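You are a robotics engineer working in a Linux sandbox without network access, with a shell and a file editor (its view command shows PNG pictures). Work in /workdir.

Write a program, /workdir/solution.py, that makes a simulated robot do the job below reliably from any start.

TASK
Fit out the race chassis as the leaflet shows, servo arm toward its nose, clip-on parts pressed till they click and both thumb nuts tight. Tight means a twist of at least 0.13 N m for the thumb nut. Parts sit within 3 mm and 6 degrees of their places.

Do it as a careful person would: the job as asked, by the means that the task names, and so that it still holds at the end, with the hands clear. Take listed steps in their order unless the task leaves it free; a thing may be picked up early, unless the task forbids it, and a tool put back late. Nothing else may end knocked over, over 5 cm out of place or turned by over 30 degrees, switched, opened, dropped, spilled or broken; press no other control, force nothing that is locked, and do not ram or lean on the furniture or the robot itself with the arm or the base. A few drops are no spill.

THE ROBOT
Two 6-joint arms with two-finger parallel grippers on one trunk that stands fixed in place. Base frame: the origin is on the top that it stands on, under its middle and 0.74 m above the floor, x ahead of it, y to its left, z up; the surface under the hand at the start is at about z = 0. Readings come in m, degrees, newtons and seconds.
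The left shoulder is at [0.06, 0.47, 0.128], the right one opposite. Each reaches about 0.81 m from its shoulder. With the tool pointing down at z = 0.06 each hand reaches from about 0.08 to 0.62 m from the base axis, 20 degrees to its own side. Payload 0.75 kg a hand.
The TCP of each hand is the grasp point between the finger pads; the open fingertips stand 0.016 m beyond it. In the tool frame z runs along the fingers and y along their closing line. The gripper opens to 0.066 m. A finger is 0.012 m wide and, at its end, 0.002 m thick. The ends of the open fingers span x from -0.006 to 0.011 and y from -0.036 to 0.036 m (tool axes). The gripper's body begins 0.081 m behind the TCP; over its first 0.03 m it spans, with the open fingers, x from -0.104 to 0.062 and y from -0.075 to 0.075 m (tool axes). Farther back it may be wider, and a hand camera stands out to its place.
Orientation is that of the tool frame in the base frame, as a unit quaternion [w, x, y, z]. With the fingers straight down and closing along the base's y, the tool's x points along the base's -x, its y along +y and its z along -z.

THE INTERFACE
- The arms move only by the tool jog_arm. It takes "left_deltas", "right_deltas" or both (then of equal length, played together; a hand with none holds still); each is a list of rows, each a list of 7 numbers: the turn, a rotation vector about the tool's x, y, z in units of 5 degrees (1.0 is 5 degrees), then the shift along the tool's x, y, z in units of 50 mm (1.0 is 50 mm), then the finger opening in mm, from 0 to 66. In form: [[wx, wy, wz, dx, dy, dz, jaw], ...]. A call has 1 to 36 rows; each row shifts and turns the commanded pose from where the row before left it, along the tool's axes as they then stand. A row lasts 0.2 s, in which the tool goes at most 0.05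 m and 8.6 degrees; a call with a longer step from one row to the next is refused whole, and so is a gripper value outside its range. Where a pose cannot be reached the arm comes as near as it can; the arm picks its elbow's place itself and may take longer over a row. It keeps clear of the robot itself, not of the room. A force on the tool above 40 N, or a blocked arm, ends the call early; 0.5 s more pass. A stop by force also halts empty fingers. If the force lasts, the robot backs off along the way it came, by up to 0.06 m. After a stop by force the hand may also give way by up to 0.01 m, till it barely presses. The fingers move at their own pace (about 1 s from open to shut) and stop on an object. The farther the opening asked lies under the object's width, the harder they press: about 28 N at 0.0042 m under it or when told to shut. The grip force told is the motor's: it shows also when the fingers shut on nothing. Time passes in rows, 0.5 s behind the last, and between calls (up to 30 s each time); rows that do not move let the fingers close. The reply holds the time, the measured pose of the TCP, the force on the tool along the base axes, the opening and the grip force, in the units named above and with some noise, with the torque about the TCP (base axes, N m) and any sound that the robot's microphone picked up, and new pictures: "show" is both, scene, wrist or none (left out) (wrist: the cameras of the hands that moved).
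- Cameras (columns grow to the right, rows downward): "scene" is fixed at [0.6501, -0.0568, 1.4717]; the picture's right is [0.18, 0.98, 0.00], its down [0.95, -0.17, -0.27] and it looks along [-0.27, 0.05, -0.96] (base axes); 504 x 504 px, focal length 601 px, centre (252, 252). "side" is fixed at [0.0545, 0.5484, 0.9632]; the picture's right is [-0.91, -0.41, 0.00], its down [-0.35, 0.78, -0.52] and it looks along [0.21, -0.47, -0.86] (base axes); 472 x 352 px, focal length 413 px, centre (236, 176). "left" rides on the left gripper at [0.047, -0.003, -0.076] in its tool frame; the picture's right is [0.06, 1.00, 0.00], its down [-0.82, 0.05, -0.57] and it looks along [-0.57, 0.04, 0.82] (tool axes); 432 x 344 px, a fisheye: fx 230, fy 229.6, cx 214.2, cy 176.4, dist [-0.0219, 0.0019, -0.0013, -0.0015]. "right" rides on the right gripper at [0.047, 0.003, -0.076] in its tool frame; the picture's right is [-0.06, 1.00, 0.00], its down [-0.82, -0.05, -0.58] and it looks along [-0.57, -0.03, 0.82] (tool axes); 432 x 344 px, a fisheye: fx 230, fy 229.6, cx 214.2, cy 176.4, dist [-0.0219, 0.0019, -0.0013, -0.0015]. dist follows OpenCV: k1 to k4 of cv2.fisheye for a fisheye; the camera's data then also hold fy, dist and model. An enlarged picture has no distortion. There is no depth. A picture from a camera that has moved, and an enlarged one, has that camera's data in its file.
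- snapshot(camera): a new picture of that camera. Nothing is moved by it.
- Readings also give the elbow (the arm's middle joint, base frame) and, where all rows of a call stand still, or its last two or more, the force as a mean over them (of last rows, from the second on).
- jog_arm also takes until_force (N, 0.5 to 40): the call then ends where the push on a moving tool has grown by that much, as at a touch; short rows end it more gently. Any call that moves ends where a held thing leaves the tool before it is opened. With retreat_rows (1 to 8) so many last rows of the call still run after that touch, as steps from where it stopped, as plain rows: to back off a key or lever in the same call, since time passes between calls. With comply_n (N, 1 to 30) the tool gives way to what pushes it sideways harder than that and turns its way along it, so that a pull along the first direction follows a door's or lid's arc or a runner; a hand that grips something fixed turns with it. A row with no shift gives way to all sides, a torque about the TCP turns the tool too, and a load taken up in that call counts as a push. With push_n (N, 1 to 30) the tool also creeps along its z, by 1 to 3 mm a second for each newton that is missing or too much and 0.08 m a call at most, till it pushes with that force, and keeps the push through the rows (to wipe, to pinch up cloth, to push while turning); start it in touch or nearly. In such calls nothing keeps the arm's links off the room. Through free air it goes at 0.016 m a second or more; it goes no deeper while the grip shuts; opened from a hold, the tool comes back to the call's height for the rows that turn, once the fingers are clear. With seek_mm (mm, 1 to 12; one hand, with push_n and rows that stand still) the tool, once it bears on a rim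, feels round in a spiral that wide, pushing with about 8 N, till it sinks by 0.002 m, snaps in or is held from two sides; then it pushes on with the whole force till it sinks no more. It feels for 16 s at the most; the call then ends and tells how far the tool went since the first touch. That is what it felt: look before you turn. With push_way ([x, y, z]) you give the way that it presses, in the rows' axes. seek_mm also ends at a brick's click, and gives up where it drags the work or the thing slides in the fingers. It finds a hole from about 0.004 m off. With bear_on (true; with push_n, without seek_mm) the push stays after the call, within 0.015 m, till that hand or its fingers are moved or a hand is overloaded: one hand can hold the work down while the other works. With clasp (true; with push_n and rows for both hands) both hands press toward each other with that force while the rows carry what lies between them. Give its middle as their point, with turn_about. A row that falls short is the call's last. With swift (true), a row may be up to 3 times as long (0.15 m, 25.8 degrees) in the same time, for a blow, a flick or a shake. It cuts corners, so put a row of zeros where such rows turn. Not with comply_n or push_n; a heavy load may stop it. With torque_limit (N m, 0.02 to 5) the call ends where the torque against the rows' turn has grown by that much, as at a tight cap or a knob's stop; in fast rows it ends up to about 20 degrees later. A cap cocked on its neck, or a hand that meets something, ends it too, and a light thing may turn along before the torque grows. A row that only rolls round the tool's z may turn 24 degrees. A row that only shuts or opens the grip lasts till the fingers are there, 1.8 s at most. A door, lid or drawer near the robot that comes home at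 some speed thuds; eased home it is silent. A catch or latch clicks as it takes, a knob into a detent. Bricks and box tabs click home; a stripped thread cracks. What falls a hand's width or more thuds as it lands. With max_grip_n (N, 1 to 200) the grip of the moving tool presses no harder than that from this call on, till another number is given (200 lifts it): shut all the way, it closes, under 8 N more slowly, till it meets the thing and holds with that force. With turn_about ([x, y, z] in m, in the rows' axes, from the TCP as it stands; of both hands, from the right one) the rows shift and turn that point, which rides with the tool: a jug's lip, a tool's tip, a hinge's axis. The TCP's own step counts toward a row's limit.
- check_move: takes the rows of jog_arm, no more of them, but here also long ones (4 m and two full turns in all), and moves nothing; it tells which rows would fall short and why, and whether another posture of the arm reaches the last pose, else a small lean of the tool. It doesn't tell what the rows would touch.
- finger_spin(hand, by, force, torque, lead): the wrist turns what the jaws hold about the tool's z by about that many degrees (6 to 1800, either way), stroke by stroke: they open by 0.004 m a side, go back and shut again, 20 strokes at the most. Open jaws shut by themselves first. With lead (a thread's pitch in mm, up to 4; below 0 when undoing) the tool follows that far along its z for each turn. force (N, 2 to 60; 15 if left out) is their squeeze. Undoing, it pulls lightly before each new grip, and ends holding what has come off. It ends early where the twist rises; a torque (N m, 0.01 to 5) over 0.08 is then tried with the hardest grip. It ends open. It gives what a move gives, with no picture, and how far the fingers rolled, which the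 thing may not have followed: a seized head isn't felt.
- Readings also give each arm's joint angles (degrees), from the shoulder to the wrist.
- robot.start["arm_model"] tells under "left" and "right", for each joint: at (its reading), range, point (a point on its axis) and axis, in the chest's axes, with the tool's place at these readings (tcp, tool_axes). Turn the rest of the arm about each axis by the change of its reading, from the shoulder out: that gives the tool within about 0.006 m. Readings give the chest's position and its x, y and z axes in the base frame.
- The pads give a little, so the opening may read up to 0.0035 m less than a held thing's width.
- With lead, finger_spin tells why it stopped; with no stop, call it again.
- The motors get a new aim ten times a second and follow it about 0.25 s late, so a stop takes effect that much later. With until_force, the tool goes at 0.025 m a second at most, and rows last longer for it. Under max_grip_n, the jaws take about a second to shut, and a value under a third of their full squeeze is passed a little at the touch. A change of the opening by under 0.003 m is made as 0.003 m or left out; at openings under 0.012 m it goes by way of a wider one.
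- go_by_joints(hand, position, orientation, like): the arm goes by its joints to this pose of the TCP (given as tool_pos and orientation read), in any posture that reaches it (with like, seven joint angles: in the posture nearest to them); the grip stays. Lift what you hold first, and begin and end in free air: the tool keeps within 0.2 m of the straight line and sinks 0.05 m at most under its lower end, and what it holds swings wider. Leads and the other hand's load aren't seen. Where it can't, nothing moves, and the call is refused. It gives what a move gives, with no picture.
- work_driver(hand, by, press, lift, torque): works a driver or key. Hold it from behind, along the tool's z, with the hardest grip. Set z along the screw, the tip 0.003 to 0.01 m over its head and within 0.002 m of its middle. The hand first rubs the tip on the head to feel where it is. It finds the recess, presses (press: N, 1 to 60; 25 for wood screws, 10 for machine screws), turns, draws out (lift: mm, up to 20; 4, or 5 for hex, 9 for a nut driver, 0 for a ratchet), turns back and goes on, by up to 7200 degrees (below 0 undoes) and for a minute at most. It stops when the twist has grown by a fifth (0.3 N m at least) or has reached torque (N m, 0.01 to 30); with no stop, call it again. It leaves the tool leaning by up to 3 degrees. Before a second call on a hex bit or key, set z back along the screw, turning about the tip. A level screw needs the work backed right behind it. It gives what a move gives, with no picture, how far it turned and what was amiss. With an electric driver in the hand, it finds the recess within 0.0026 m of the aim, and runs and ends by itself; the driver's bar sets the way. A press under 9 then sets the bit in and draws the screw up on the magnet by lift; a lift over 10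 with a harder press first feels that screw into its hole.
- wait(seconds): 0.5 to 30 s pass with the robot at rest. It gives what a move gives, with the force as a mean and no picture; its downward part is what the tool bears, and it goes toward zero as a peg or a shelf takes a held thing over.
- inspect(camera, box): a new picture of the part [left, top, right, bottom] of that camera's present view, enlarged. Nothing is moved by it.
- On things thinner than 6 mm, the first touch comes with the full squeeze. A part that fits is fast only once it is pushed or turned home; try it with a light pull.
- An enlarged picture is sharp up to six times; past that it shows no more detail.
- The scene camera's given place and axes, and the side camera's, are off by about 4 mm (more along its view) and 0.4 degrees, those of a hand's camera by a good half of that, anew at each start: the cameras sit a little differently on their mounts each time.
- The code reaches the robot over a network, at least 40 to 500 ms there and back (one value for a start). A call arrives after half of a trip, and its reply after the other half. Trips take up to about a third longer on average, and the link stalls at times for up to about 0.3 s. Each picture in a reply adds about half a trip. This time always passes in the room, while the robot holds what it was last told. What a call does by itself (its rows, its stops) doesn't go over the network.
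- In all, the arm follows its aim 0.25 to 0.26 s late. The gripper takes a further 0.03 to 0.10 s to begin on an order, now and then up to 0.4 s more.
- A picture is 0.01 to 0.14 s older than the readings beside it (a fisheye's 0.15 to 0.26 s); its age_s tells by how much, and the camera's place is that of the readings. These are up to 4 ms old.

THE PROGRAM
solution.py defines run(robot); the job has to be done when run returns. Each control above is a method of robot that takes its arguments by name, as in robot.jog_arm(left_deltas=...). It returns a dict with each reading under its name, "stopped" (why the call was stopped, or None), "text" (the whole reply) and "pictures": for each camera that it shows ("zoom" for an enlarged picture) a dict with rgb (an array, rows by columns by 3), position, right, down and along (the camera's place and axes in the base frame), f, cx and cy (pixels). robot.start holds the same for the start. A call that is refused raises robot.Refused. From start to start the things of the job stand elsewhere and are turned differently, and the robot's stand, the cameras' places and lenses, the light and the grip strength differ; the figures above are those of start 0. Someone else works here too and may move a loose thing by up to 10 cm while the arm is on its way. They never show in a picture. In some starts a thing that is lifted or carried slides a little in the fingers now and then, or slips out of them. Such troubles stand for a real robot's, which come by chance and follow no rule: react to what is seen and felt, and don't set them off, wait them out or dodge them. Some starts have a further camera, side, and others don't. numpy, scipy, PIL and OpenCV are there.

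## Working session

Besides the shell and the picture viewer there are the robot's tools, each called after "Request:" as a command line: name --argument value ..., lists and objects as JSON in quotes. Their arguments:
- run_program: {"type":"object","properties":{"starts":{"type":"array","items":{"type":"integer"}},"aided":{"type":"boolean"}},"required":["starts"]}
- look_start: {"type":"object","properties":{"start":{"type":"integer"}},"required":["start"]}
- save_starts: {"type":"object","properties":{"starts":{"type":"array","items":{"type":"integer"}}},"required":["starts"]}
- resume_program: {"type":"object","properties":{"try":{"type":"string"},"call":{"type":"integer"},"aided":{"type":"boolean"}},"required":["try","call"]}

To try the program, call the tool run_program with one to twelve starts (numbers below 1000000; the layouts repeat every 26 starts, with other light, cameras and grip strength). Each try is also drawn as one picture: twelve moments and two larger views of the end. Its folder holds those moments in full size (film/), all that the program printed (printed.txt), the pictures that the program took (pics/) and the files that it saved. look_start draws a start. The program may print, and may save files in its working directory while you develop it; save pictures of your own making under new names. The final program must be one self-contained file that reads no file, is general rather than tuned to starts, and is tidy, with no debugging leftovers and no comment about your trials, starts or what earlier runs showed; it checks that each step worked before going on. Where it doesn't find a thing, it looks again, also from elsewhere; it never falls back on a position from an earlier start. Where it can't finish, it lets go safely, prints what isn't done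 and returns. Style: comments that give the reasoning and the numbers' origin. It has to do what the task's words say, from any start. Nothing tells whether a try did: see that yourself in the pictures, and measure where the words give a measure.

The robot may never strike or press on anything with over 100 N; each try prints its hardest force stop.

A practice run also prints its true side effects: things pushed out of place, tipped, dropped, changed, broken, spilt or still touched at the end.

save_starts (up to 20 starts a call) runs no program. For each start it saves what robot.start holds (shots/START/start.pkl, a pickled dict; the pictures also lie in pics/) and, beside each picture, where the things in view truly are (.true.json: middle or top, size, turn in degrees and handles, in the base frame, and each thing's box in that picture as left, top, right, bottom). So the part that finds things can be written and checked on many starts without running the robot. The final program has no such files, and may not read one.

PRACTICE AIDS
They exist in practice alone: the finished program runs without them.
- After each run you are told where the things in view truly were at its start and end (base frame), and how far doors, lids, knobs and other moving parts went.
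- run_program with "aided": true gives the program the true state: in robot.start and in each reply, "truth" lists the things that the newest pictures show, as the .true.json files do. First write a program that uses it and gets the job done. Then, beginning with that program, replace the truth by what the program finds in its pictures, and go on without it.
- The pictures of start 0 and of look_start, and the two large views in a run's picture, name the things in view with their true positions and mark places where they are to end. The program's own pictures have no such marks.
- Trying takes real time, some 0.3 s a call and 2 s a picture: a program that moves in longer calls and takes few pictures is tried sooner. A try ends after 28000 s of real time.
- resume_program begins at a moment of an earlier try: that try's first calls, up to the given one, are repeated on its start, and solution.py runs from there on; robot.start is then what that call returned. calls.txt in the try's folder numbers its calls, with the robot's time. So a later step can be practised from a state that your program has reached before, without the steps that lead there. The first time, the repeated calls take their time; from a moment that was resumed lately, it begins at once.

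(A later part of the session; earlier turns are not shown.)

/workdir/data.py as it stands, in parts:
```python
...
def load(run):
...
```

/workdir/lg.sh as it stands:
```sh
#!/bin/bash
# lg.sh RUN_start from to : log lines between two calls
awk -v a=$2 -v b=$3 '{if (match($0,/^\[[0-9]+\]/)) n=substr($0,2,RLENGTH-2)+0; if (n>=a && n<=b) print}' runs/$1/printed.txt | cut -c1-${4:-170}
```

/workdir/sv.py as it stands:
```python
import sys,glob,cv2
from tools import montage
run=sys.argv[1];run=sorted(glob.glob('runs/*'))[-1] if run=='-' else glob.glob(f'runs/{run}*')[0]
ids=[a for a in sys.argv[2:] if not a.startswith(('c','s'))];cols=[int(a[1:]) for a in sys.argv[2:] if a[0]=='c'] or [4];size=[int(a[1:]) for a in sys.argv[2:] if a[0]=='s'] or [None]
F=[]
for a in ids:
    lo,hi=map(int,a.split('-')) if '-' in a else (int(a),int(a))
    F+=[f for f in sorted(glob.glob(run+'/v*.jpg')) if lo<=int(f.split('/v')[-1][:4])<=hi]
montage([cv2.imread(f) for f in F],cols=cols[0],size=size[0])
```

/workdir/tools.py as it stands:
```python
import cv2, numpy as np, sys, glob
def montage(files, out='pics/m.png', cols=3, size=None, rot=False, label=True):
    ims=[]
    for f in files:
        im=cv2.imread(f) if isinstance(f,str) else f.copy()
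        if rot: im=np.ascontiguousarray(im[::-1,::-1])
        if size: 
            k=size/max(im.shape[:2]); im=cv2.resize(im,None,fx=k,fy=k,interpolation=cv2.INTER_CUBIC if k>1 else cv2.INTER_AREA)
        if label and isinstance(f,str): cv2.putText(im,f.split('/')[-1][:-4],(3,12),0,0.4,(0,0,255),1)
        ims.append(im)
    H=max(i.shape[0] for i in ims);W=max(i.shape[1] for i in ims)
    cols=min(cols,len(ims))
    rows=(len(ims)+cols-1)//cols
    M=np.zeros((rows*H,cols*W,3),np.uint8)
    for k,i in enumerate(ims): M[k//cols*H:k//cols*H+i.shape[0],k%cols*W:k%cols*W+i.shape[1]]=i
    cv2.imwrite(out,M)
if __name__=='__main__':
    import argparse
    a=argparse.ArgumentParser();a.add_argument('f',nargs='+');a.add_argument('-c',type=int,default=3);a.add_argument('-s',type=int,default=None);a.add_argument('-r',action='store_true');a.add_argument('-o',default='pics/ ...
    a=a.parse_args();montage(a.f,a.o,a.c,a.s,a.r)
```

```bash
cd /workdir && cat src/c_models.py && ./lg.sh 032_start24 560 700
```

```text
# ----------------------------------------------------------------------------
# The kit. All sizes were measured in enlarged hand-camera pictures, to about 0.2 mm.
# The chassis frame has its origin on the plate, in the middle of the battery's pocket, with
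# y toward the nose and z up. Each part is drawn in these axes as it sits in the leaflet.
# ----------------------------------------------------------------------------

OUTLINE = 'ends sides outline'

# The way the colour (red, green, blue) changes on leaving a face of each kind.
LEAVING = {
    'any': (0, 0, 0), 'metal': (0, 0, 0), 'dark': (1, 1, 1), 'white': (-1, -1, -1),
    'plate': (-1, 0, 0), 'red': (-1, 1, 0), 'green': (3, -4, 1), 'blue': (1, 0, -1),
    'yellow': (0, -1, 1), 'purple': (-1, 2, -1), 'orange': (-1, 0, 1), 'brass': (-1, 0, 1),
}


def pocket(x, y, height, at):
    """A frame of four walls, 3 thick, with a lead-in on the inner top edge."""
    walls = []
    for s in (1, -1):
        def section(middle, half):
            return [(middle + s * (half - inward), z) for inward, z in
                    [(0, 0), (0, height), (1.35, height), (3, height - 1.1), (3, 0)]]
        walls.append(prism(section(at[1], y / 2), at[0] - x / 2, at[0] + x / 2, 'dark', 0, OUTLINE))
        walls.append(prism(section(at[0], x / 2), at[1] - y / 2 + 3, at[1] + y / 2 - 3, 'dark', 1,
                           'sides outline'))
    return walls


def chassis_pieces():
    half = [(23.5, -142), (47.3, -82.3), (67.85, -18.8), (67.85, 18.9), (53.9, 93.2), (19, 135)]
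    pieces = [prism(half + [(-x, y) for x, y in half[::-1]], -2.5, 0, 'plate', edges='high')]
    pieces += pocket(103, 54, 8, (0, 0)) + pocket(31, 41, 6, (-29, 68))
    pieces += pocket(44, 47, 6, (29, 68)) + pocket(47, 27, 12, (0, 112))
    for s in (1, -1):
        stud, peg = (60 * s, 0), (16 * s, -175.8)
        cradle = [(6.8, 0), (12.4, 4.5), (17.3, 10.5), (22.3, 10.5), (22.3, 0)]
        pieces += [
            rod(10.7, 0, 24.6, 'any', stud),
            rod(4.85, 24.6, 38.95, 'any', stud, edges='sides'),
            rod(4.85, 38.95, 39.95, 'any', stud, edges='sides high', tip=2.8),
            rod(5.3, 58.6, 67.8, 'any', peg, edges='sides'),
            rod(5.3, 67.8, 70.1, 'any', peg, edges='sides high', tip=3.3),
            prism([(-61.85 + s * y, z) for y, z in cradle], -15, 15, 'any', axis=0),
            prism([(s * x, z) for x, z in [(26.5, 0), (26.5, 3.6), (27.85, 11.6), (27.9, 0)]],
                  -77, -46.7, 'any', axis=1),
        ]
        # Wheels, shocks and wishbones only count as being in the way.
        pieces += [
            prism(disc(86, (152, 23), 12), 87 * s, 118 * s, 'any', 0, ''),
            prism(disc(92, (-133, 25), 12), 77 * s, 124 * s, 'any', 0, ''),
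            box(66, 34, -4, 26, 'any', (53 * s, 155), edges=''),
            box(60, 34, -4, 28, 'any', (48 * s, -133), edges=''),
            Solid(ring(rect(18, 18, at=(55 * s, 167)), 5), ring(rect(16, 16, at=(29 * s, 167)), 66),
                  'any', edges=''),
            Solid(ring(rect(18, 18, at=(55 * s, -151)), 5), ring(rect(16, 16, at=(29 * s, -151)), 72),
                  'any', edges=''),
        ]
    return pieces + [
        box(47.8, 33.8, 55.6, 58.6, 'dark', (0, -180.7), 0.5),                  # the wing's plate
        box(35.7, 39.8, 0, 47.6, 'dark', (0, -119.8), 1.8),                     # gearbox
        box(33.5, 41.3, 0, 29.5, 'dark', (0, 154.8), 1.7),                      # bulkhead
        prism([(-11, 20), (11, 20), (38, 71), (-38, 71)], -143.8, -139.8, 'dark', 1),
        prism([(-10, 20), (10, 20), (39, 62.4), (-39, 62.4)], 156.1, 160.1, 'dark', 1),
        rod(51.5, -38, -30.8, 'any', (-95.9, 27), axis=0),                      # spur gear
        box(78, 22, -3, 8, 'any', (0, 186), edges=''),                          # bumper
        box(264, 360, -26, -17, 'any', (0, 10), edges=''),                      # the jig
    ]


def controller_pieces():
    rim = [box(3, 37, 18.6, 21.4, 'metal', (17 * s, 0)) for s in (1, -1)]
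    rim += [box(31, 3, 18.6, 21.4, 'metal', (0, 17 * s)) for s in (1, -1)]
    stripes = [mark(rect(28.2, 1.26, at=(0, 3.02 * k)), 18.6, 'dark') for k in range(-4, 5)]
    return [box(37, 40, 0, 7.7, 'dark', rounding=0.3),
            box(37, 40, 7.7, 18.6, 'metal', rounding=0.3)] + rim + stripes


def receiver_pieces():
    sockets = [mark(rect(3.3, 3.35, at=(5 * k, -14)), 16, 'any') for k in (-1.5, -0.5, 0.5, 1.5)]
    return [box(24, 34, 0, 16, 'green', rounding=1.2, edges=OUTLINE)] + sockets


def servo_pieces():
    return [box(40, 20, 0, 36.5, 'dark', rounding=1),
            box(40.2, 20.2, 10.2, 25.4, 'purple', edges='ends'),
            box(54.2, 18, 26.5, 28.8, 'dark', rounding=0.5),
            rod(15, 36.5, 39.2, 'any', (10, 0)),
            rod(5.9, 39.2, 42.8, 'brass', (10, 0), edges='sides low'),
            rod(5.9, 42.8, 44, 'brass', (10, 0), edges='sides high', tip=4.5),
            mark(rect(18.2, 17.2, at=(-9.1, 0)), 36.5, 'purple')]


def fan_pieces():
    screws = [mark(disc(2.2, (12 * a, 12 * b), 8), 10.9, 'any') for a in (1, -1) for b in (1, -1)]
    return [prism(rect(30, 30, 2), 0, 10.9, 'dark'), mark(disc(27.45), 10.9, 'dark'),
            mark(disc(10), 10.8, 'white')] + screws


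def cover_pieces():
    return [box(37.7, 47.7, 0, 20.6, 'blue', rounding=1), mark(rect(32.5, 42.5), 0, 'any', facing=-1)]


def servo_arm_pieces():
    lever = [(5.8, 0), (3.15, 21.85), (0, 24), (-3.15, 21.85), (-5.8, 0)]
    return [rod(16, 0, 12.2, 'red', edges='sides low'), rod(16, 12.2, 13.1, 'red', tip=14),
            prism(lever, 7.2, 11, 'red'), mark(disc(2.7, (0, 19.6), 8), 11, 'any'),
            mark(disc(4.8, sides=12), 13.2, 'metal'), mark(disc(6.4, sides=16), 0, 'dark', facing=-1)]


def motor_pieces():
    def band(low, high, colour, diameter=36, edges='ends sides'):
        return rod(diameter, low, high, colour, (0, 18), 0, edges)
    rings = [band(x - 0.5, x + 0.5, 'any', 36.1, 'ends') for x in (-15.2, -12.1, 12.1, 15.2)]
    return [band(-26.1, -19.9, 'metal'), band(-19.9, 19.5, 'dark', edges='sides'),
            band(19.5, 26.3, 'orange'), band(-38.3, -30.9, 'brass', 13.6)] + rings


def heat_sink_pieces():
    pieces = []
    for k in range(-4, 5):
        y = k * 41.9 / 8
        if abs(k) == 4:
            pieces.append(box(28, 2.1, 0, 32, 'purple', (0, y)))
        else:
            pieces.append(box(28, 2.1, 7 + math.sqrt(20 ** 2 - y * y), 32, 'purple', (0, y), edges='high'))
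    for a, b in itertools.pairwise(np.radians(np.linspace(0, 180, 11))):
        arch = [(r * math.cos(t), 7 + r * math.sin(t)) for r, t in [(18.6, a), (18.6, b), (21, b), (21, a)]]
        pieces.append(prism(arch, -14, 14, 'purple', 0, 'ends outline'))
    return pieces


def battery_pieces():
    terminals = [mark(disc(5, (43.2, 15.7 * s), 12), 24.8, 'any') for s in (1, -1)]
    return [box(96, 47, 0, 24.8, 'red', rounding=1.7, edges=OUTLINE),
            mark(rect(76.4, 39, at=(-0.4, 0)), 24.8, 'white')] + terminals


def brace_pieces():
    holes = [mark(disc(6.4, (60 * s, 0), 12), 3.4, 'any') for s in (1, -1)]
    return [prism(rect(140, 18, 4.7), 0, 3.4, 'dark', edges=OUTLINE),
            box(43.2, 13.5, 2.4, 15.2, 'dark', rounding=1, edges='high sides')] + holes


def nut_pieces():
    rib = [(8.7, -1.05, 0), (9.42, -0.45, 0), (9.42, 0.45, 0), (8.7, 1.05, 0)]
    ribs = [apply(turn(Z * 22.5 * k), rib)[:, :2] for k in range(16)]
    rim, hole = np.concatenate(ribs), disc(5.45, sides=16)
    return ([rod(17.5, 1.9, 13, 'green', edges=''), rod(14, 0, 1.9, 'green', edges='low sides')]
            + [prism(outline, 1.9, 13, 'green', edges=OUTLINE) for outline in ribs]
            + [mark(rim, 13, 'green'), mark(rim, 1.9, 'any', facing=-1),
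               mark(hole, 13, 'dark'), mark(hole, 0, 'dark', facing=-1)])


def wing_pieces():
    front, rear = 13.6, -40.6
    side = [(front, 0), (front, 12.9), (-8.7, 26.9), (rear, 26.7), (rear, 11.3), (-26.5, 0)]
    walls = [([(front, 0), (front, 2.2), (-26.5, 2.2), (-26.5, 0)], 'outline sides'),
             ([(front, 0), (front, 12), (front - 2.6, 12), (front - 2.6, 0)], 'sides'),
             ([(-26.5, 0), (-26.5, 2.2), (rear, 13.5), (rear, 11.3)], 'outline sides'),
             ([(rear, 11.3), (rear, 25), (rear + 2.6, 25), (rear + 2.6, 11.3)], 'sides')]
    pieces = [prism(section, -74, 74, 'yellow', 0, edges) for section, edges in walls]
    for s in (1, -1):
        pieces += [prism(side, 74 * s, 77 * s, 'yellow', 0), prism(side, 43 * s, 46 * s, 'yellow', 0),
                   mark(disc(6.4, (16 * s, 0), 12), 2.2, 'any')]
    return pieces


def clamp_pieces():
    holes = [mark(disc(5.6, (16 * s, 0), 16), 0, 'dark', facing=-1) for s in (1, -1)]
    return [prism(rect(52, 16, 3), 0, 14, 'blue')] + holes


def finger_pieces(jaw):
    """The fingers in the tool frame: wedges that lean in toward their thin tips at z = 16."""
    pieces = []
    for s in (1, -1):
        def section(z, back, front, inner, outer):
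            near, far = s * (jaw / 2 + inner), s * (jaw / 2 + outer)
            return ring([(back, near), (front, near), (front, far), (back, far)], z)
        tip, waist = section(16, -5.5, 4.5, 0, 1.2), section(-20, -19, 11.5, 3.5, 17.3)
        knuckle, root = section(-38, -31, 27, 5, 26), section(-81, -28, 22, 5, 28)
        pieces += [Solid(tip, waist, 'dark', edges='low sides outline'),
                   Solid(waist, knuckle, 'dark', edges=''), Solid(knuckle, root, 'dark', edges='')]
    return pieces
[565] chassis 0.66 237 [-0.11 -0.12 -0.03 -0.02  1.08 -0.17]
[566] nut 0.58 [-0.05  0.03 -1.31  0.05 -0.43  6.1 ]
[572] stroke None [ 0.19 -0.21 -0.59] 17.5 0.07
[576] nut 0.56 [-0.04  0.02  2.14  0.01 -0.43  4.91]
[584] stroke None [-0.12 -0.39 -0.69] 17.8 0.06
[588] nut 0.51 [-0.04  0.05  4.75  0.41 -0.78  4.27]
[596] stroke None [ 0.33  0.09 -0.87] 17.8 0.02
[600] nut 0.54 [ 0.01  0.02 10.81  0.23 -0.49  3.7 ]
[603] stroke None [-0.    0.08 -0.6 ] 17.5 0.08
[607] nut 0.55 [-0.03  0.1  -8.69  0.04 -0.4   3.29]
[610] stroke None [ 0.33  0.17 -0.58] 17.8 0.03
[614] nut 0.57 [-0.03  0.1  -5.41  0.2  -0.7   2.39]
[619] stroke None [ 1.02  1.14 -0.62] 17.5 0.05
[623] nut 0.54 [-0.05  0.07  1.63  0.07 -0.28  1.68]
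[629] stroke None [-0.4  -0.05 -0.79] 17.8 0.05
[633] nut 0.53 [-0.05  0.07  4.37  0.11 -0.17  1.1 ]
[640] stroke 182.81 [-0.02  0.22 -0.32] 17.5 -0.2
[644] nut 0.52 [-0.03  0.08 -9.41 -0.45  0.33  0.87]
[648] stroke 6.36 [-0.17 -0.76 -0.01] 17.5 -0.19
[656] plan nut left seat 9.23 lean 40.0 pad [0. 0. 9.] w 18.6 ground -1.25 tilts 50.13 39.88
[659] hover 0.58 [ 0.11 -1.08  0.06 -0.38 -0.17  0.38]
[664] at grasp [ 0.04  0.    0.2   0.6   0.58 -0.06]
[666] width 17.5 18.6 30.0
[668] in hand 0.57 [-1.31 -0.7   1.75 -0.25 -0.3  -0.46]  17.5
[672] in hand 0.58 [ 0.14  0.98 -0.1   0.17 -0.03 -0.05]  17.5
[673] chassis 0.75 92 [-0.02 -0.02  0.03  0.53 -0.8  -0.21]
[680] over seat [ 0.11 -0.11 -0.    0.23  0.24 17.29]
[681] in hand 0.61 [ 0.28 -0.33  0.08  0.03 -0.03 -0.14]  17.5
[682] chassis 0.76 82 [-0.02 -0.01  0.01 -0.16  0.18 -0.42]
[685] over seat [ 0.09  0.    0.   -0.09  0.31 13.42]
[686] pressed 2 [ 0.07  0.    0.29 -0.37  0.28  6.35] [ 1.7 -0.5  8.7] []
[688] in hand 0.58 [ 0.15  0.28 -0.19 -0.01  0.   -0.3 ]  17.5
[689] chassis 0.72 89 [-0.01  0.02  0.13 -0.26 -0.05  0.06]
[689] seated 0.52 6.52 0.34
[699] chassis 0.72 185 [ 0.05 -0.02 -0.07 -0.33  0.54  0.64]
[700] nut 0.58 [ 0.05 -0.02 -7.08 -0.12  0.24  6.18]
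```

```bash
cd /workdir && python sv.py 032_start24 699-812 c5 s256 && cat rl.py && python rl.py 032_start24 700 790 | cut -c1-220 | head -100
```

```text
"""rl.py RUN from to [t]: raw log of calls"""
import pickle,sys,glob,numpy as np
np.set_printoptions(precision=2,suppress=True,linewidth=200)
L=pickle.load(open(glob.glob(f'runs/{sys.argv[1]}*')[0]+'/log.pkl','rb'))
for i in range(int(sys.argv[2]),min(len(L),int(sys.argv[3])+1)):
    n,_,k,r=L[i]
    if isinstance(r,str): print(i,n,'REFUSED',r);continue
    if n=='inspect': continue
    h=k.get('hand') or ('left' if 'left_deltas' in k else 'right');rows=k.get(h+'_deltas',[])
    print(i,n[:3],h[0],len(rows),'jaw',round(rows[-1][6],1) if rows else '','t',round(r['clock'],1),'p',np.array(r[h+'_tool_pos'])*1e3,'q',np.delete(r[h+'_joint angles'],2),'F',np.array(r[h+'_contact_force']),'tz',r[h+'_ft_torque'][2],'w',round(r[h+'_gripper_width']*1e3,1),r[h+'_grip_force'],r.get('heard') or '',(r['stopped'] or '')[:60])
    if len(sys.argv)>4: print(r['text'])
701 go_ r 0 jaw  t 1350.8 p [431.3  -9.7  94. ] q [  51.1   49.8   37.    -0.1   86.1 -145. ] F [-7.2 -9.9 -1. ] tz 0.02 w 26.6 0.0  
702 jog r 5 jaw 27.0 t 1352.5 p [430.8  -9.6  79.7] q [  51.1   50.2   39.     0.    84.4 -144.8] F [-4.5 -5.2  0.7] tz -0.03 w 26.6 0.2  
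703 go_ r 0 jaw  t 1353.4 p [431.5  -9.4  84.8] q [  51.1   50.2   38.1   -0.1   84.9 -145.2] F [-2.4 -2.3 -4.5] tz -0.02 w 26.6 0.0  
704 go_ r 0 jaw  t 1354.2 p [430.6 -10.3  82.5] q [  51.1   49.5   39.9   -0.1   83.8 -144.9] F [14.1 18.4  1.9] tz 0.05 w 26.6 0.1  
705 go_ r 0 jaw  t 1355.2 p [430.8  -9.3  81.6] q [  51.1   50.    39.1    0.1   84.2 -144.9] F [-12.4 -15.8  -2.7] tz 0.01 w 26.6 0.1  
706 go_ r 0 jaw  t 1356.0 p [431.6  -9.7  81.6] q [  51.1   50.2   38.7   -0.2   84.5 -144.9] F [ 2.5  3.5 -0.8] tz -0.03 w 26.6 0.0  
707 go_ r 0 jaw  t 1356.9 p [431.4 -10.   77.9] q [  51.1   50.3   39.3   -0.2   84.  -144.9] F [10.4 13.5  2.5] tz 0.01 w 26.6 0.1  
708 jog r 3 jaw 0.0 t 1358.5 p [431.   -9.6  80.1] q [  51.2   50.2   38.9   -0.2   84.3 -144.9] F [-5.9 -7.4 -0.8] tz 0.0 w 17.8 29.6  
709 jog r 3 jaw 0.0 t 1359.8 p [430.7  -9.9  80.4] q [  51.2   50.2   38.8   -0.2   84.5 -144.9] F [5.1 7.7 0.3] tz -0.03 w 17.8 29.5  
710 jog r 36 jaw 0.0 t 1368.4 p [431.6 -10.8  81.2] q [ 51.1  49.9  39.3  -0.2  84.1 144.7] F [14.8 17.1  4.6] tz 0.01 w 17.8 29.6  
711 go_ r 0 jaw  t 1369.5 p [431.6 -10.8  81.1] q [ 51.1  49.8  39.5  -0.2  84.  144.9] F [12.4 14.1  6.8] tz 0.02 w 17.8 30.4  
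712 jog r 3 jaw 27.0 t 1370.9 p [430.6 -10.7  81.5] q [ 51.1  49.8  39.5   0.   84.2 144.5] F [ -9.5 -10.4  -3.5] tz -0.02 w 26.9 0.0  
713 jog r 36 jaw 27.0 t 1378.8 p [431.3  -9.9  82.7] q [  51.2   49.8   39.2   -0.4   84.1 -144.5] F [ 8.3 10.5  2.6] tz -0.04 w 26.9 0.1  
715 go_ r 0 jaw  t 1380.3 p [430.8 -10.3  81.1] q [  51.1   50.7   37.7    0.    85.5 -145.1] F [-12.9 -14.5  -3. ] tz -0.02 w 26.9 0.1  
716 go_ r 0 jaw  t 1381.1 p [430.8 -10.   80.2] q [  51.1   51.    37.4    0.    85.8 -145.1] F [-12.7 -15.6  -2.3] tz -0.03 w 26.9 0.0  
717 go_ r 0 jaw  t 1382.0 p [431.3  -9.9  79.5] q [  51.1   51.2   37.2    0.    85.8 -145.1] F [ 8.9 12.1  3.7] tz -0.03 w 26.9 0.0  
718 go_ r 0 jaw  t 1382.8 p [431.2 -10.1  82.4] q [  51.1   51.    37.1    0.    85.9 -145.1] F [12.8 15.7 -0.4] tz 0.0 w 26.9 0.1  
719 go_ r 0 jaw  t 1383.7 p [431.  -10.2  79.2] q [  51.1   50.9   37.7    0.    85.5 -145.1] F [10.8 13.4  2.7] tz 0.03 w 26.9 0.0  
720 jog r 3 jaw 0.0 t 1385.2 p [430.7 -10.7  79. ] q [  51.1   50.9   37.8   -0.1   85.6 -145.1] F [-3.7 -6.7 -0.4] tz 0.03 w 17.8 30.2  
721 jog r 3 jaw 0.0 t 1386.5 p [430.7 -11.9  81. ] q [  51.1   50.5   38.1   -0.2   85.6 -145.3] F [ -7.5  -8.9 -13.5] tz 0.03 w 17.8 29.8  
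722 jog r 36 jaw 0.0 t 1394.4 p [431.4 -11.6  80.3] q [ 51.   50.4  38.5  -0.2  85.1 144.7] F [ -4.   -6.9 -10.7] tz 0.03 w 17.8 30.1  
723 go_ r 0 jaw  t 1395.2 p [431.4 -11.6  80.2] q [ 51.   50.2  38.9  -0.1  84.7 144.7] F [12.8 16.4  7.2] tz -0.02 w 17.8 30.4  
724 jog r 3 jaw 27.0 t 1396.6 p [431.  -12.2  83.9] q [ 51.   50.1  38.4  -0.1  85.4 144.6] F [ -9.5 -12.1  -3.6] tz 0.03 w 26.6 0.0  
725 jog r 36 jaw 27.0 t 1404.5 p [431.2 -10.7  82.4] q [  51.1   50.2   38.5   -0.2   84.9 -144.5] F [-1.3 -1.2 -0.9] tz 0.01 w 26.6 0.0  
727 go_ r 0 jaw  t 1405.8 p [430.7 -11.   79.9] q [  51.1   51.    37.5    0.    85.9 -145.1] F [-12.2 -14.4  -2.5] tz -0.03 w 26.6 0.1  
728 go_ r 0 jaw  t 1406.7 p [430.4 -12.   78. ] q [  51.    51.    37.8    0.    85.9 -145.1] F [ 5.6  6.6 -3.1] tz -0.02 w 26.6 0.0  
729 go_ r 0 jaw  t 1407.5 p [430.4 -12.1  80. ] q [  51.    50.8   37.7    0.    85.9 -145.1] F [13.2 15.8  0.2] tz -0.02 w 26.6 0.1  
730 go_ r 0 jaw  t 1408.4 p [430.4 -12.1  80.2] q [  51.    50.8   37.8    0.    85.9 -145.1] F [12.  15.1 -0.4] tz 0.0 w 26.6 0.1  
731 go_ r 0 jaw  t 1409.2 p [430.  -12.6  77.8] q [  51.    50.8   38.3    0.    85.6 -145.1] F [5.2 6.7 0.4] tz 0.0 w 26.6 0.1  
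732 jog r 3 jaw 0.0 t 1410.7 p [429.6 -12.3  78.2] q [  51.1   50.8   38.2    0.    85.7 -145.1] F [ -8.5 -11.9  -3.2] tz 0.02 w 17.8 29.6  
733 jog r 3 jaw 0.0 t 1411.9 p [429.6 -12.3  78.1] q [  51.1   50.9   38.    -0.1   85.9 -145.1] F [-0.3 -0.7 -4.6] tz -0.01 w 17.8 29.9  
734 jog r 36 jaw 0.0 t 1419.8 p [430.5 -14.6  78.7] q [ 50.9  50.4  38.7  -0.2  85.7 144.7] F [ -8.  -10.5  -4.2] tz 0.02 w 17.8 29.6  
735 go_ r 0 jaw  t 1420.7 p [430.6 -14.6  78.6] q [ 50.9  50.2  39.2  -0.2  85.2 144.7] F [12.9 15.6  6.9] tz -0.06 w 17.8 29.9  
736 jog r 3 jaw 27.0 t 1422.1 p [430.  -14.9  82.2] q [ 50.9  50.1  38.6  -0.2  86.  144.6] F [ -8.9 -12.1  -4. ] tz 0.0 w 27.6 0.0  
737 jog r 36 jaw 27.0 t 1430.0 p [429.7 -14.9  81.7] q [  51.    50.2   38.7   -0.2   86.  -144.6] F [ -8.5 -10.2  -2.7] tz 0.0 w 27.6 0.0  
739 go_ r 0 jaw  t 1431.2 p [430.5 -13.4  79.6] q [  51.    51.2   37.1   -0.1   86.8 -145.1] F [-12.4 -16.3  -3.3] tz -0.01 w 27.6 0.0  
740 go_ r 0 jaw  t 1432.0 p [430.5 -13.4  79.4] q [  51.    51.5   36.6   -0.1   87.2 -145.1] F [-12.8 -16.1  -3.7] tz 0.02 w 27.6 0.0  
741 go_ r 0 jaw  t 1432.9 p [430.4 -12.8  82.4] q [  51.    51.5   35.9    0.    87.7 -145.1] F [-1.8 -2.8 -5.5] tz -0.02 w 27.6 0.2  
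742 go_ r 0 jaw  t 1433.8 p [429.9 -13.5  79.5] q [  51.    51.5   36.5    0.    87.5 -145.1] F [15.4 19.1  1.6] tz 0.02 w 27.6 0.1  
743 go_ r 0 jaw  t 1434.6 p [429.7 -13.7  79.1] q [  51.    51.5   36.6    0.    87.4 -145.1] F [ 0.5  0.7 -0.7] tz 0.0 w 27.6 0.1  
744 jog r 3 jaw 0.0 t 1436.1 p [430.  -13.3  79.2] q [  51.    51.4   36.8    0.    87.1 -145.1] F [11.9 14.8  6.4] tz -0.01 w 17.8 29.6  
745 jog r 36 jaw 0.0 t 1443.9 p [430.6 -13.7  78.9] q [ 50.9  51.7  36.2  -0.1  87.6 144.7] F [-2.6 -4.8 -4.6] tz 0.04 w 17.5 30.1  
746 go_ r 0 jaw  t 1444.8 p [430.7 -13.6  78.9] q [ 50.9  51.8  36.1  -0.1  87.6 144.9] F [12.9 15.8  7. ] tz -0.06 w 17.5 30.3  
747 jog r 3 jaw 27.0 t 1446.3 p [430.3 -14.2  75.5] q [ 50.9  51.6  37.   -0.1  86.9 144.6] F [ 9.7 13.7  2.3] tz -0.04 w 27.6 0.1  
748 jog r 36 jaw 27.0 t 1454.1 p [429.5 -14.1  79.1] q [  51.1   51.5   36.5   -0.3   87.6 -144.4] F [ -8.6 -10.3  -4. ] tz -0.01 w 27.6 0.1  
750 go_ r 0 jaw  t 1455.4 p [429.4 -13.5  78.3] q [  51.    51.5   36.7   -0.1   87.4 -145. ] F [10.3 13.2 -1.1] tz -0.01 w 27.6 0.0  
751 go_ r 0 jaw  t 1456.2 p [429.5 -13.5  78.6] q [  51.    51.5   36.7   -0.1   87.4 -145. ] F [ 8.4 11.4 -1. ] tz -0.02 w 27.6 0.1  
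752 go_ r 0 jaw  t 1457.1 p [429.5 -13.8  78.9] q [  51.    51.5   36.7   -0.1   87.4 -145. ] F [ 7.9 11.8 -0.6] tz -0.04 w 27.6 0.1  
753 go_ r 0 jaw  t 1457.9 p [429.6 -13.8  79.2] q [  51.    51.4   36.7   -0.1   87.4 -145. ] F [ 5.6  8.  -2.5] tz -0.03 w 27.6 0.1  
754 go_ r 0 jaw  t 1458.8 p [429.3 -14.   75.3] q [  51.    51.5   37.3    0.    86.9 -145. ] F [11.  13.3  2.8] tz 0.04 w 27.6 0.0  
755 jog r 3 jaw 0.0 t 1460.4 p [429.1 -13.9  76.5] q [  51.    51.4   37.2    0.    87.  -145.2] F [3.  3.6 0.4] tz -0.02 w 17.8 29.2  
756 jog r 36 jaw 0.0 t 1468.3 p [430.7 -14.1  76.5] q [ 51.   51.6  36.8  -0.2  87.1 144.6] F [11.4 13.8  5.9] tz 0.03 w 17.5 30.3  
757 go_ r 0 jaw  t 1469.2 p [430.7 -14.1  76.5] q [ 51.   51.5  37.1  -0.2  86.9 144.8] F [12.4 14.   8.1] tz -0.02 w 17.5 29.8  
758 jog r 3 jaw 27.0 t 1470.6 p [429.8 -14.   76.9] q [ 51.   51.4  37.1   0.1  87.  144.3] F [-7.  -8.8 -3.8] tz -0.02 w 27.6 0.0  
759 jog r 36 jaw 27.0 t 1478.4 p [430.2 -14.   77.1] q [  51.    51.4   37.1   -0.1   87.  -144.5] F [-4.7 -5.5 -2.4] tz -0.03 w 27.6 0.0  
761 go_ r 0 jaw  t 1479.7 p [429.8 -14.   78.2] q [  51.    51.4   36.9    0.    87.2 -145.1] F [ 8.7 10.9 -1. ] tz -0.01 w 27.6 0.0  
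762 go_ r 0 jaw  t 1480.5 p [429.8 -14.   78.4] q [  51.    51.4   36.9    0.    87.2 -145.1] F [ 6.4  7.8 -1.5] tz 0.01 w 27.6 0.1  
763 go_ r 0 jaw  t 1481.3 p [429.4 -14.7  79.8] q [  51.    51.3   36.8    0.    87.5 -145.2] F [-3.1 -2.2 -5.1] tz 0.0 w 27.6 0.1  
764 go_ r 0 jaw  t 1482.2 p [429.5 -14.6  80.2] q [  51.    51.3   36.7    0.    87.5 -145.2] F [-2.4 -2.5 -4.4] tz -0.03 w 27.6 0.1  
765 go_ r 0 jaw  t 1483.0 p [429.1 -14.8  76.2] q [  51.    51.4   37.4    0.    87.1 -145.2] F [11.1 14.6  2.1] tz -0.02 w 27.6 0.1  
766 jog r 3 jaw 0.0 t 1484.5 p [428.2 -14.3  77.9] q [  51.    51.3   37.1    0.    87.3 -145.4] F [-10.9 -13.3  -4.4] tz 0.03 w 17.8 30.3  
767 jog r 36 jaw 0.0 t 1492.4 p [430.4 -15.4  78.1] q [ 50.9  51.7  36.4  -0.1  87.8 144.8] F [ -8.3 -11.   -0.8] tz 0.05 w 17.5 30.0  
768 go_ r 0 jaw  t 1493.2 p [430.4 -15.3  78.1] q [ 50.9  51.4  36.9  -0.1  87.3 144.8] F [13.5 17.   7.4] tz -0.04 w 17.5 30.4  
769 jog r 3 jaw 27.0 t 1494.6 p [430.3 -15.6  82.4] q [ 50.9  51.3  36.2  -0.1  88.1 144.8] F [-11.1 -12.3  -3.9] tz 0.06 w 27.6 0.1  
770 jog r 36 jaw 27.0 t 1502.5 p [430.7 -15.8  79.3] q [  50.9   51.6   36.4   -0.3   87.9 -144.3] F [ -8.8 -11.4  -4. ] tz 0.0 w 27.6 0.2  
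772 go_ r 0 jaw  t 1503.7 p [431.7 -14.3  81.1] q [  50.9   50.7   37.7   -0.2   86.3 -144.8] F [ 8.8 11.8 -0.7] tz 0.0 w 27.6 0.2  
773 go_ r 0 jaw  t 1504.6 p [431.7 -14.3  81.4] q [  50.9   50.7   37.7   -0.2   86.3 -144.8] F [ 9.1 10.7 -1.2] tz -0.01 w 27.6 0.1  
774 go_ r 0 jaw  t 1505.4 p [431.7 -14.2  81.7] q [  50.9   50.7   37.7   -0.2   86.3 -144.8] F [ 8.9 10.3 -0.9] tz -0.06 w 27.6 0.0  
775 go_ r 0 jaw  t 1506.3 p [431.7 -14.2  82. ] q [  50.9   50.7   37.7   -0.2   86.3 -144.8] F [ 8.4 10.9 -2.6] tz -0.03 w 27.6 0.0  
776 go_ r 0 jaw  t 1507.1 p [431.1 -14.5  80.1] q [  50.9   50.6   38.2   -0.2   85.9 -145.1] F [ 3.2  4.3 -0.4] tz 0.0 w 27.6 0.1  
777 jog r 3 jaw 0.0 t 1508.6 p [430.9 -13.9  80.4] q [  50.9   50.6   38.2   -0.2   86.  -145.1] F [-5.6 -8.2  0.7] tz 0.04 w 17.8 30.1  
778 jog r 3 jaw 0.0 t 1509.8 p [430.8 -14.6  82.2] q [  51.    50.4   38.2   -0.3   86.2 -145.1] F [-12.1 -15.5  -9.2] tz -0.01 w 17.8 30.5  
779 jog r 36 jaw 0.0 t 1517.7 p [430.3 -14.1  81.8] q [ 51.   50.2  38.6  -0.1  85.8 144.7] F [ 7.8  9.3 -0.4] tz 0.02 w 17.5 29.8  
780 go_ r 0 jaw  t 1518.5 p [430.3 -14.   81.2] q [ 51.   50.1  38.9  -0.1  85.5 144.9] F [11.9 14.4  6.7] tz 0.05 w 17.5 29.6  
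781 jog r 3 jaw 27.0 t 1519.9 p [429.9 -14.3  86.4] q [ 51.   50.   38.1  -0.1  86.5 144.6] F [-10.3 -13.1  -3.9] tz -0.03 w 27.6 0.0  
782 jog r 36 jaw 27.0 t 1527.8 p [430.8 -13.   87.8] q [  51.    50.1   37.8   -0.1   86.3 -144.6] F [3.2 3.9 2.3] tz 0.0 w 27.6 0.0  
784 go_ r 0 jaw  t 1529.0 p [430.5 -13.2  86.1] q [  51.    50.1   38.1   -0.2   86.1 -144.7] F [ 8.5  9.3 -0.3] tz -0.02 w 27.6 0.1  
785 jog r 3 jaw 35.6 t 1530.4 p [429.9 -14.2  86.3] q [  51.    50.    38.1   -0.2   86.4 -144.7] F [-1.2 -0.1 -4.6] tz 0.01 w 35.3 0.1  
786 jog r 7 jaw 35.6 t 1532.5 p [428.9 -14.  117.7] q [  51.1   47.6   36.8   -0.3   88.  -144.5] F [-2.7 -2.9 -5.4] tz -0.02 w 35.3 0.1  
787 jog r 4 jaw 35.6 t 1533.9 p [428.4 -14.4 165.2] q [  51.2   42.1   38.5   -0.3   86.4 -144.3] F [ 7.9  9.8 -0.4] tz -0.02 w 35.3 0.0  
788 jog r 33 jaw 66.0 t 1541.2 p [418.4 -26.7 170.4] q [51.  32.3 55.7  0.  74.7  0.2] F [ 5.7  6.1 -0.4] tz 0.0 w 66.1 0.1  
789 jog r 5 jaw 66.0 t 1542.8 p [418.4 -26.9 143.7] q [51.1 32.3 60.7 -0.1 69.6  0.1] F [8.8 9.4 2.2] tz -0.06 w 66.1 0.0  
```

View /workdir/pics/m.png

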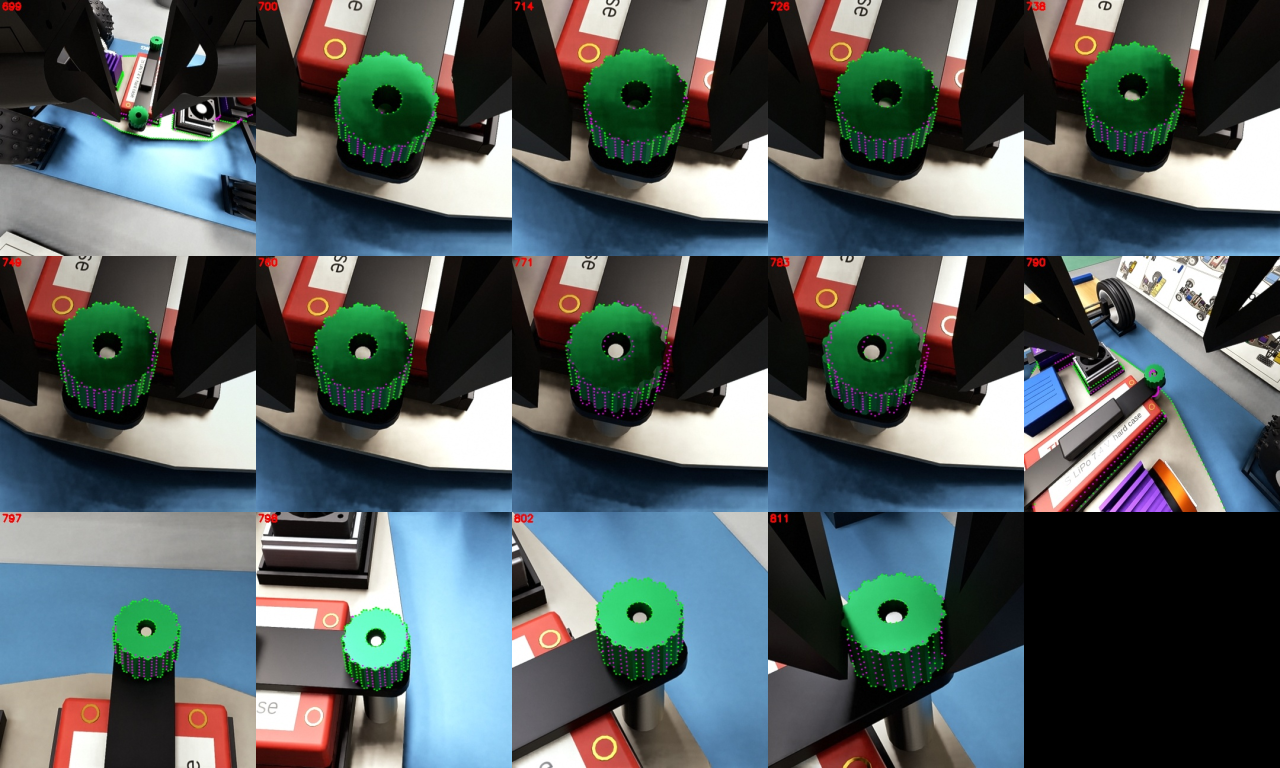

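```bash
cd /workdir && cat rec.py && cat > t30.py <<'EOF'
import pickle,glob,numpy as np
np.set_printoptions(precision=2,suppress=True,linewidth=200)
rows=[]
for f in sorted(glob.glob('runs/032_*/log.pkl')):
    L=pickle.load(open(f,'rb'))
    L=[l for l in L if l[0]!='inspect' and not isinstance(l[3],str)]
    for a,b,c in zip(L,L[1:],L[2:]):
        if b[0]=='go_by_joints' and c[0]=='jog_arm':
            h=b[2]['hand'];r=c[2].get(h+'_deltas')
            if r is None or np.abs(np.array(r)[:,:6]).max()>1e-6: continue
            q=[np.delete(x[3][h+'_joint angles'],2) for x in (a,b,c)]
            aim=np.delete(b[2]['like'],2)
            rows.append(np.r_[q[0][2],aim-q[0],q[1]-q[0],q[2]-q[1],r[-1][6]>0])
R=np.array(rows)
for op in (0,1):
  for lo,hi in [(30,38),(38,42),(42,48),(48,55),(55,65),(65,80),(80,180)]:
    S=R[(R[:,0]>=lo)&(R[:,0]<hi)&(R[:,-1]==op)]
    if len(S): print('open' if op else 'shut',lo,hi,len(S),'aim-q',S[:,[2,3,5]].mean(0),'go',S[:,[8,9,11]].mean(0),S[:,[8,9,11]].std(0),'rows',S[:,[14,15,17]].mean(0),S[:,[14,15,17]].std(0))
EOF
python t30.py
```

```text
import pickle,traceback,time
np.set_printoptions(precision=2,suppress=True,linewidth=200)
class Rec:
    def __init__(s,robot): s.r=robot;s.start=robot.start;s.Refused=robot.Refused;s.log=[('start',robot.start)];s.tag='';s.truth={};s.base=0;s.first=robot.start
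    def __getattr__(s,n):
        def f(**k):
            try: r=getattr(s.r,n)(**k)
            except s.Refused as e: s.log.append((n,s.tag,k,str(e)));raise
            s.log.append((n,s.tag,k,r));return r
        return f
    def save(s): pickle.dump(s.log,open('log.pkl','wb'));pickle.dump(KEPT,open('kept.pkl','wb'))
def draw(p,shape,T,others,text,k=1.0):
    im=cv2.resize(p.rgb[...,::-1],None,fx=k,fy=k,interpolation=cv2.INTER_CUBIC)
    w=visible_edges(shape,T,p,others) if shape else []
    if len(w):
        e=Edges(shape,T,p,w,2.5);_,wt=e.match(np.zeros(len(w)),0.8);wt=wt/e.share
        for u,g in zip(e.pixel,wt):
            cv2.circle(im,tuple(int(v) for v in np.round(((u+.5)*k-.5)*16)),12,(0,255,0) if g>.5 else (255,0,255),-1,cv2.LINE_AA,4)
    im=np.ascontiguousarray(im[::-1,::-1]);cv2.putText(im,text,(3,16),0,0.55,(0,0,255),2)
    return im
def _note(self,*w): print(f'[{len(self.R.log)-1}]',*[round(float(x),2) if isinstance(x,float) else x for x in w])
def _show(self,pictures,shape,T,others=(),tag=''):
    for i,p in enumerate(pictures):
        n=len(self.R.log)-len(pictures)+i
        cv2.imwrite(f'v{n:04d}{tag}.jpg',draw(p,shape,T,others,f'{n}'))
Job.note=_note;Job.show=_show
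KEPT=[]
def _plain(x):
    if isinstance(x,Picture): return dict(rgb=x.rgb,f=x.f,cx=x.centre[0]+.5,cy=x.centre[1]+.5,frame=x.frame)
    if isinstance(x,(list,tuple)): return [_plain(v) for v in x]
    return x
def _keep(self,*a): KEPT.append([len(self.R.log)-1]+_plain(a))
Job.keep=_keep
def run(robot):
    R=Rec(robot);J=Job(R);J.R=R;t0=time.process_time()
    try: J.do()
    finally: R.save()
    print('cpu',round(time.process_time()-t0),'calls',len(R.log))Traceback (most recent call last):
  File "/workdir/t30.py", line 6, in <module>
    L=[l for l in L if l[0]!='inspect' and not isinstance(l[3],str)]
                                                          ~^^^
IndexError: tuple index out of range
```

```bash
cd /workdir && sed -i "s/L=\[l for l in L if/L=[l for l in L[1:] if/" t30.py && python t30.py; python rl.py 032_start24 723 724 t | cut -c1-600
```

```text
shut 30 38 12 aim-q [-1.57 -0.49  0.14] go [ 0.05  0.23 -0.18] [0.13 0.32 0.21] rows [-0.05  0.05 -0.01] [0.05 0.2  0.15]
shut 38 42 4 aim-q [-1.57 -0.55  0.17] go [-0.    0.12 -0.15] [0.1  0.36 0.25] rows [-0.02 -0.03  0.05] [0.04 0.29 0.18]
shut 42 48 1 aim-q [-1.61 -0.62  0.15] go [-0.1  0.2 -0.1] [0. 0. 0.] rows [ 0.   0.  -0.1] [0. 0. 0.]
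shut 48 55 18 aim-q [-1.62 -0.39  0.07] go [ 0.02 -0.01 -0.03] [0.07 0.16 0.22] rows [-0.02  0.05 -0.02] [0.05 0.12 0.24]
shut 55 65 6 aim-q [-1.57 -0.44 -0.04] go [-0.02  0.    0.08] [0.09 0.06 0.12] rows [ 0.   -0.05 -0.02] [0.   0.08 0.2 ]
shut 65 80 47 aim-q [-1.46 -0.35  0.05] go [-0.  0. -0.] [0.07 0.1  0.14] rows [-0.01  0.01  0.  ] [0.03 0.07 0.12]
shut 80 180 104 aim-q [-1.05 -0.33 -0.04] go [ 0. -0. -0.] [0.05 0.06 0.09] rows [-0.01 -0.01 -0.02] [0.03 0.04 0.09]
open 30 38 9 aim-q [-1.7  -0.46  0.13] go [-0.03  0.12 -0.11] [0.11 0.19 0.16] rows [-0.06  0.01  0.06] [0.07 0.38 0.37]
open 38 42 9 aim-q [-1.66 -0.51  0.17] go [-0.06  0.19 -0.13] [0.1  0.17 0.21] rows [-0.03 -0.22  0.32] [0.05 0.3  0.37]
open 42 48 8 aim-q [-2.36 -0.02 -0.2 ] go [-0.15  0.07 -0.01] [0.17 0.16 0.08] rows [-0.04  0.09  0.  ] [0.05 0.16 0.09]
open 48 55 23 aim-q [-1.45 -0.32 -0.01] go [ 0.   -0.01  0.01] [0.04 0.07 0.07] rows [ 0.    0.01 -0.01] [0.03 0.04 0.1 ]
open 55 65 37 aim-q [-0.51 -0.09 -0.13] go [-0.01  0.03 -0.02] [0.07 0.14 0.15] rows [ 0.02  0.07 -0.09] [0.06 0.15 0.18]
open 65 80 73 aim-q [-0.96 -0.19 -0.06] go [ 0.03  0.03 -0.02] [0.07 0.1  0.07] rows [ 0.    0.02 -0.  ] [0.04 0.06 0.14]
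open 80 180 62 aim-q [-0.55 -0.07 -0.11] go [-0.01  0.01 -0.02] [0.03 0.08 0.07] rows [ 0.01  0.02 -0.05] [0.06 0.07 0.14]
723 go_ r 0 jaw  t 1395.2 p [431.4 -11.6  80.2] q [ 51.   50.2  38.9  -0.1  84.7 144.7] F [12.8 16.4  7.2] tz -0.02 w 17.8 30.4  
clock: 1395.2
left_tool_pos: [0.1985, 0.4467, 0.2523]
left_orientation: [-0.017, -0.005, 1.0, -0.018]
left_contact_force: [1.7, 0.0, 0.7]
left_ft_torque: [-0.02, 0.0, -0.03]
left_gripper_width: 0.0661
left_grip_force: 0.0
left_joint angles: [6.2, -40.2, 0.0, 119.4, 2.4, 102.6, 7.2]
left_elbow: [-0.0871, 0.4858, 0.3959]
right_tool_pos: [0.4314, -0.0116, 0.0802]
right_orientation: [-0.006, 0.728, 0.683, 0.053]
right_contact_force: [12.8, 16.4, 7.2]
right_ft_torque: [-0.32, 0.42, -0.02]
right_gripper_width: 0.0178
right_grip_force: 30.4
right_joint angles: [51.0, 50.2, 0.0, 38.9, -0.1, 84.7, 144.7]
right_elbow: [0.229, -0.2612, 0.274]
chest position: [-0.0001, -0.0001, 0.1281]
chest axes: [[1.0, 0.0, 0.0001], [0.0, 1.0, 0.0], [-0.0001, 0.0, 1.0]]
724 jog r 3 jaw 27.0 t 1396.6 p [431.  -12.2  83.9] q [ 51.   50.1  38.4  -0.1  85.4 144.6] F [ -9.5 -12.1  -3.6] tz 0.03 w 26.6 0.0  
clock: 1396.6
left_tool_pos: [0.1985, 0.4467, 0.2523]
left_orientation: [-0.017, -0.005, 1.0, -0.018]
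left_contact_force: [1.0, 0.2, 0.9]
left_mean force: [0.72, -0.15, -0.07]
left_ft_torque: [-0.02, 0.05, -0.06]
left_gripper_width: 0.0661
left_grip_force: 0.0
left_joint angles: [6.2, -40.2, 0.0, 119.4, 2.4, 102.6, 7.2]
left_elbow: [-0.0871, 0.4858, 0.3959]
right_tool_pos: [0.431, -0.0122, 0.0839]
right_orientation: [-0.006, 0.728, 0.683, 0.052]
right_contact_force: [-9.5, -12.1, -3.6]
right_mean force: [-5.14, -6.83, -1.64]
right_ft_torque: [0.21, -0.15, 0.03]
right_gripper_width: 0.0266
right_grip_force: 0.0
right_joint angles: [51.0, 50.1, 0.0, 38.4, -0.1, 85.4, 144.6]
right_elbow: [0.2289, -0.2609, 0.275]
right joints allow a turn about the tool's z of: [30.0, -320.0]
chest position: [-0.0001, -0.0001, 0.1281]
chest axes: [[1.0, 0.0, 0.0], [0.0, 1.0, 0.0], [0.0, 0.0, 1.0]]
```

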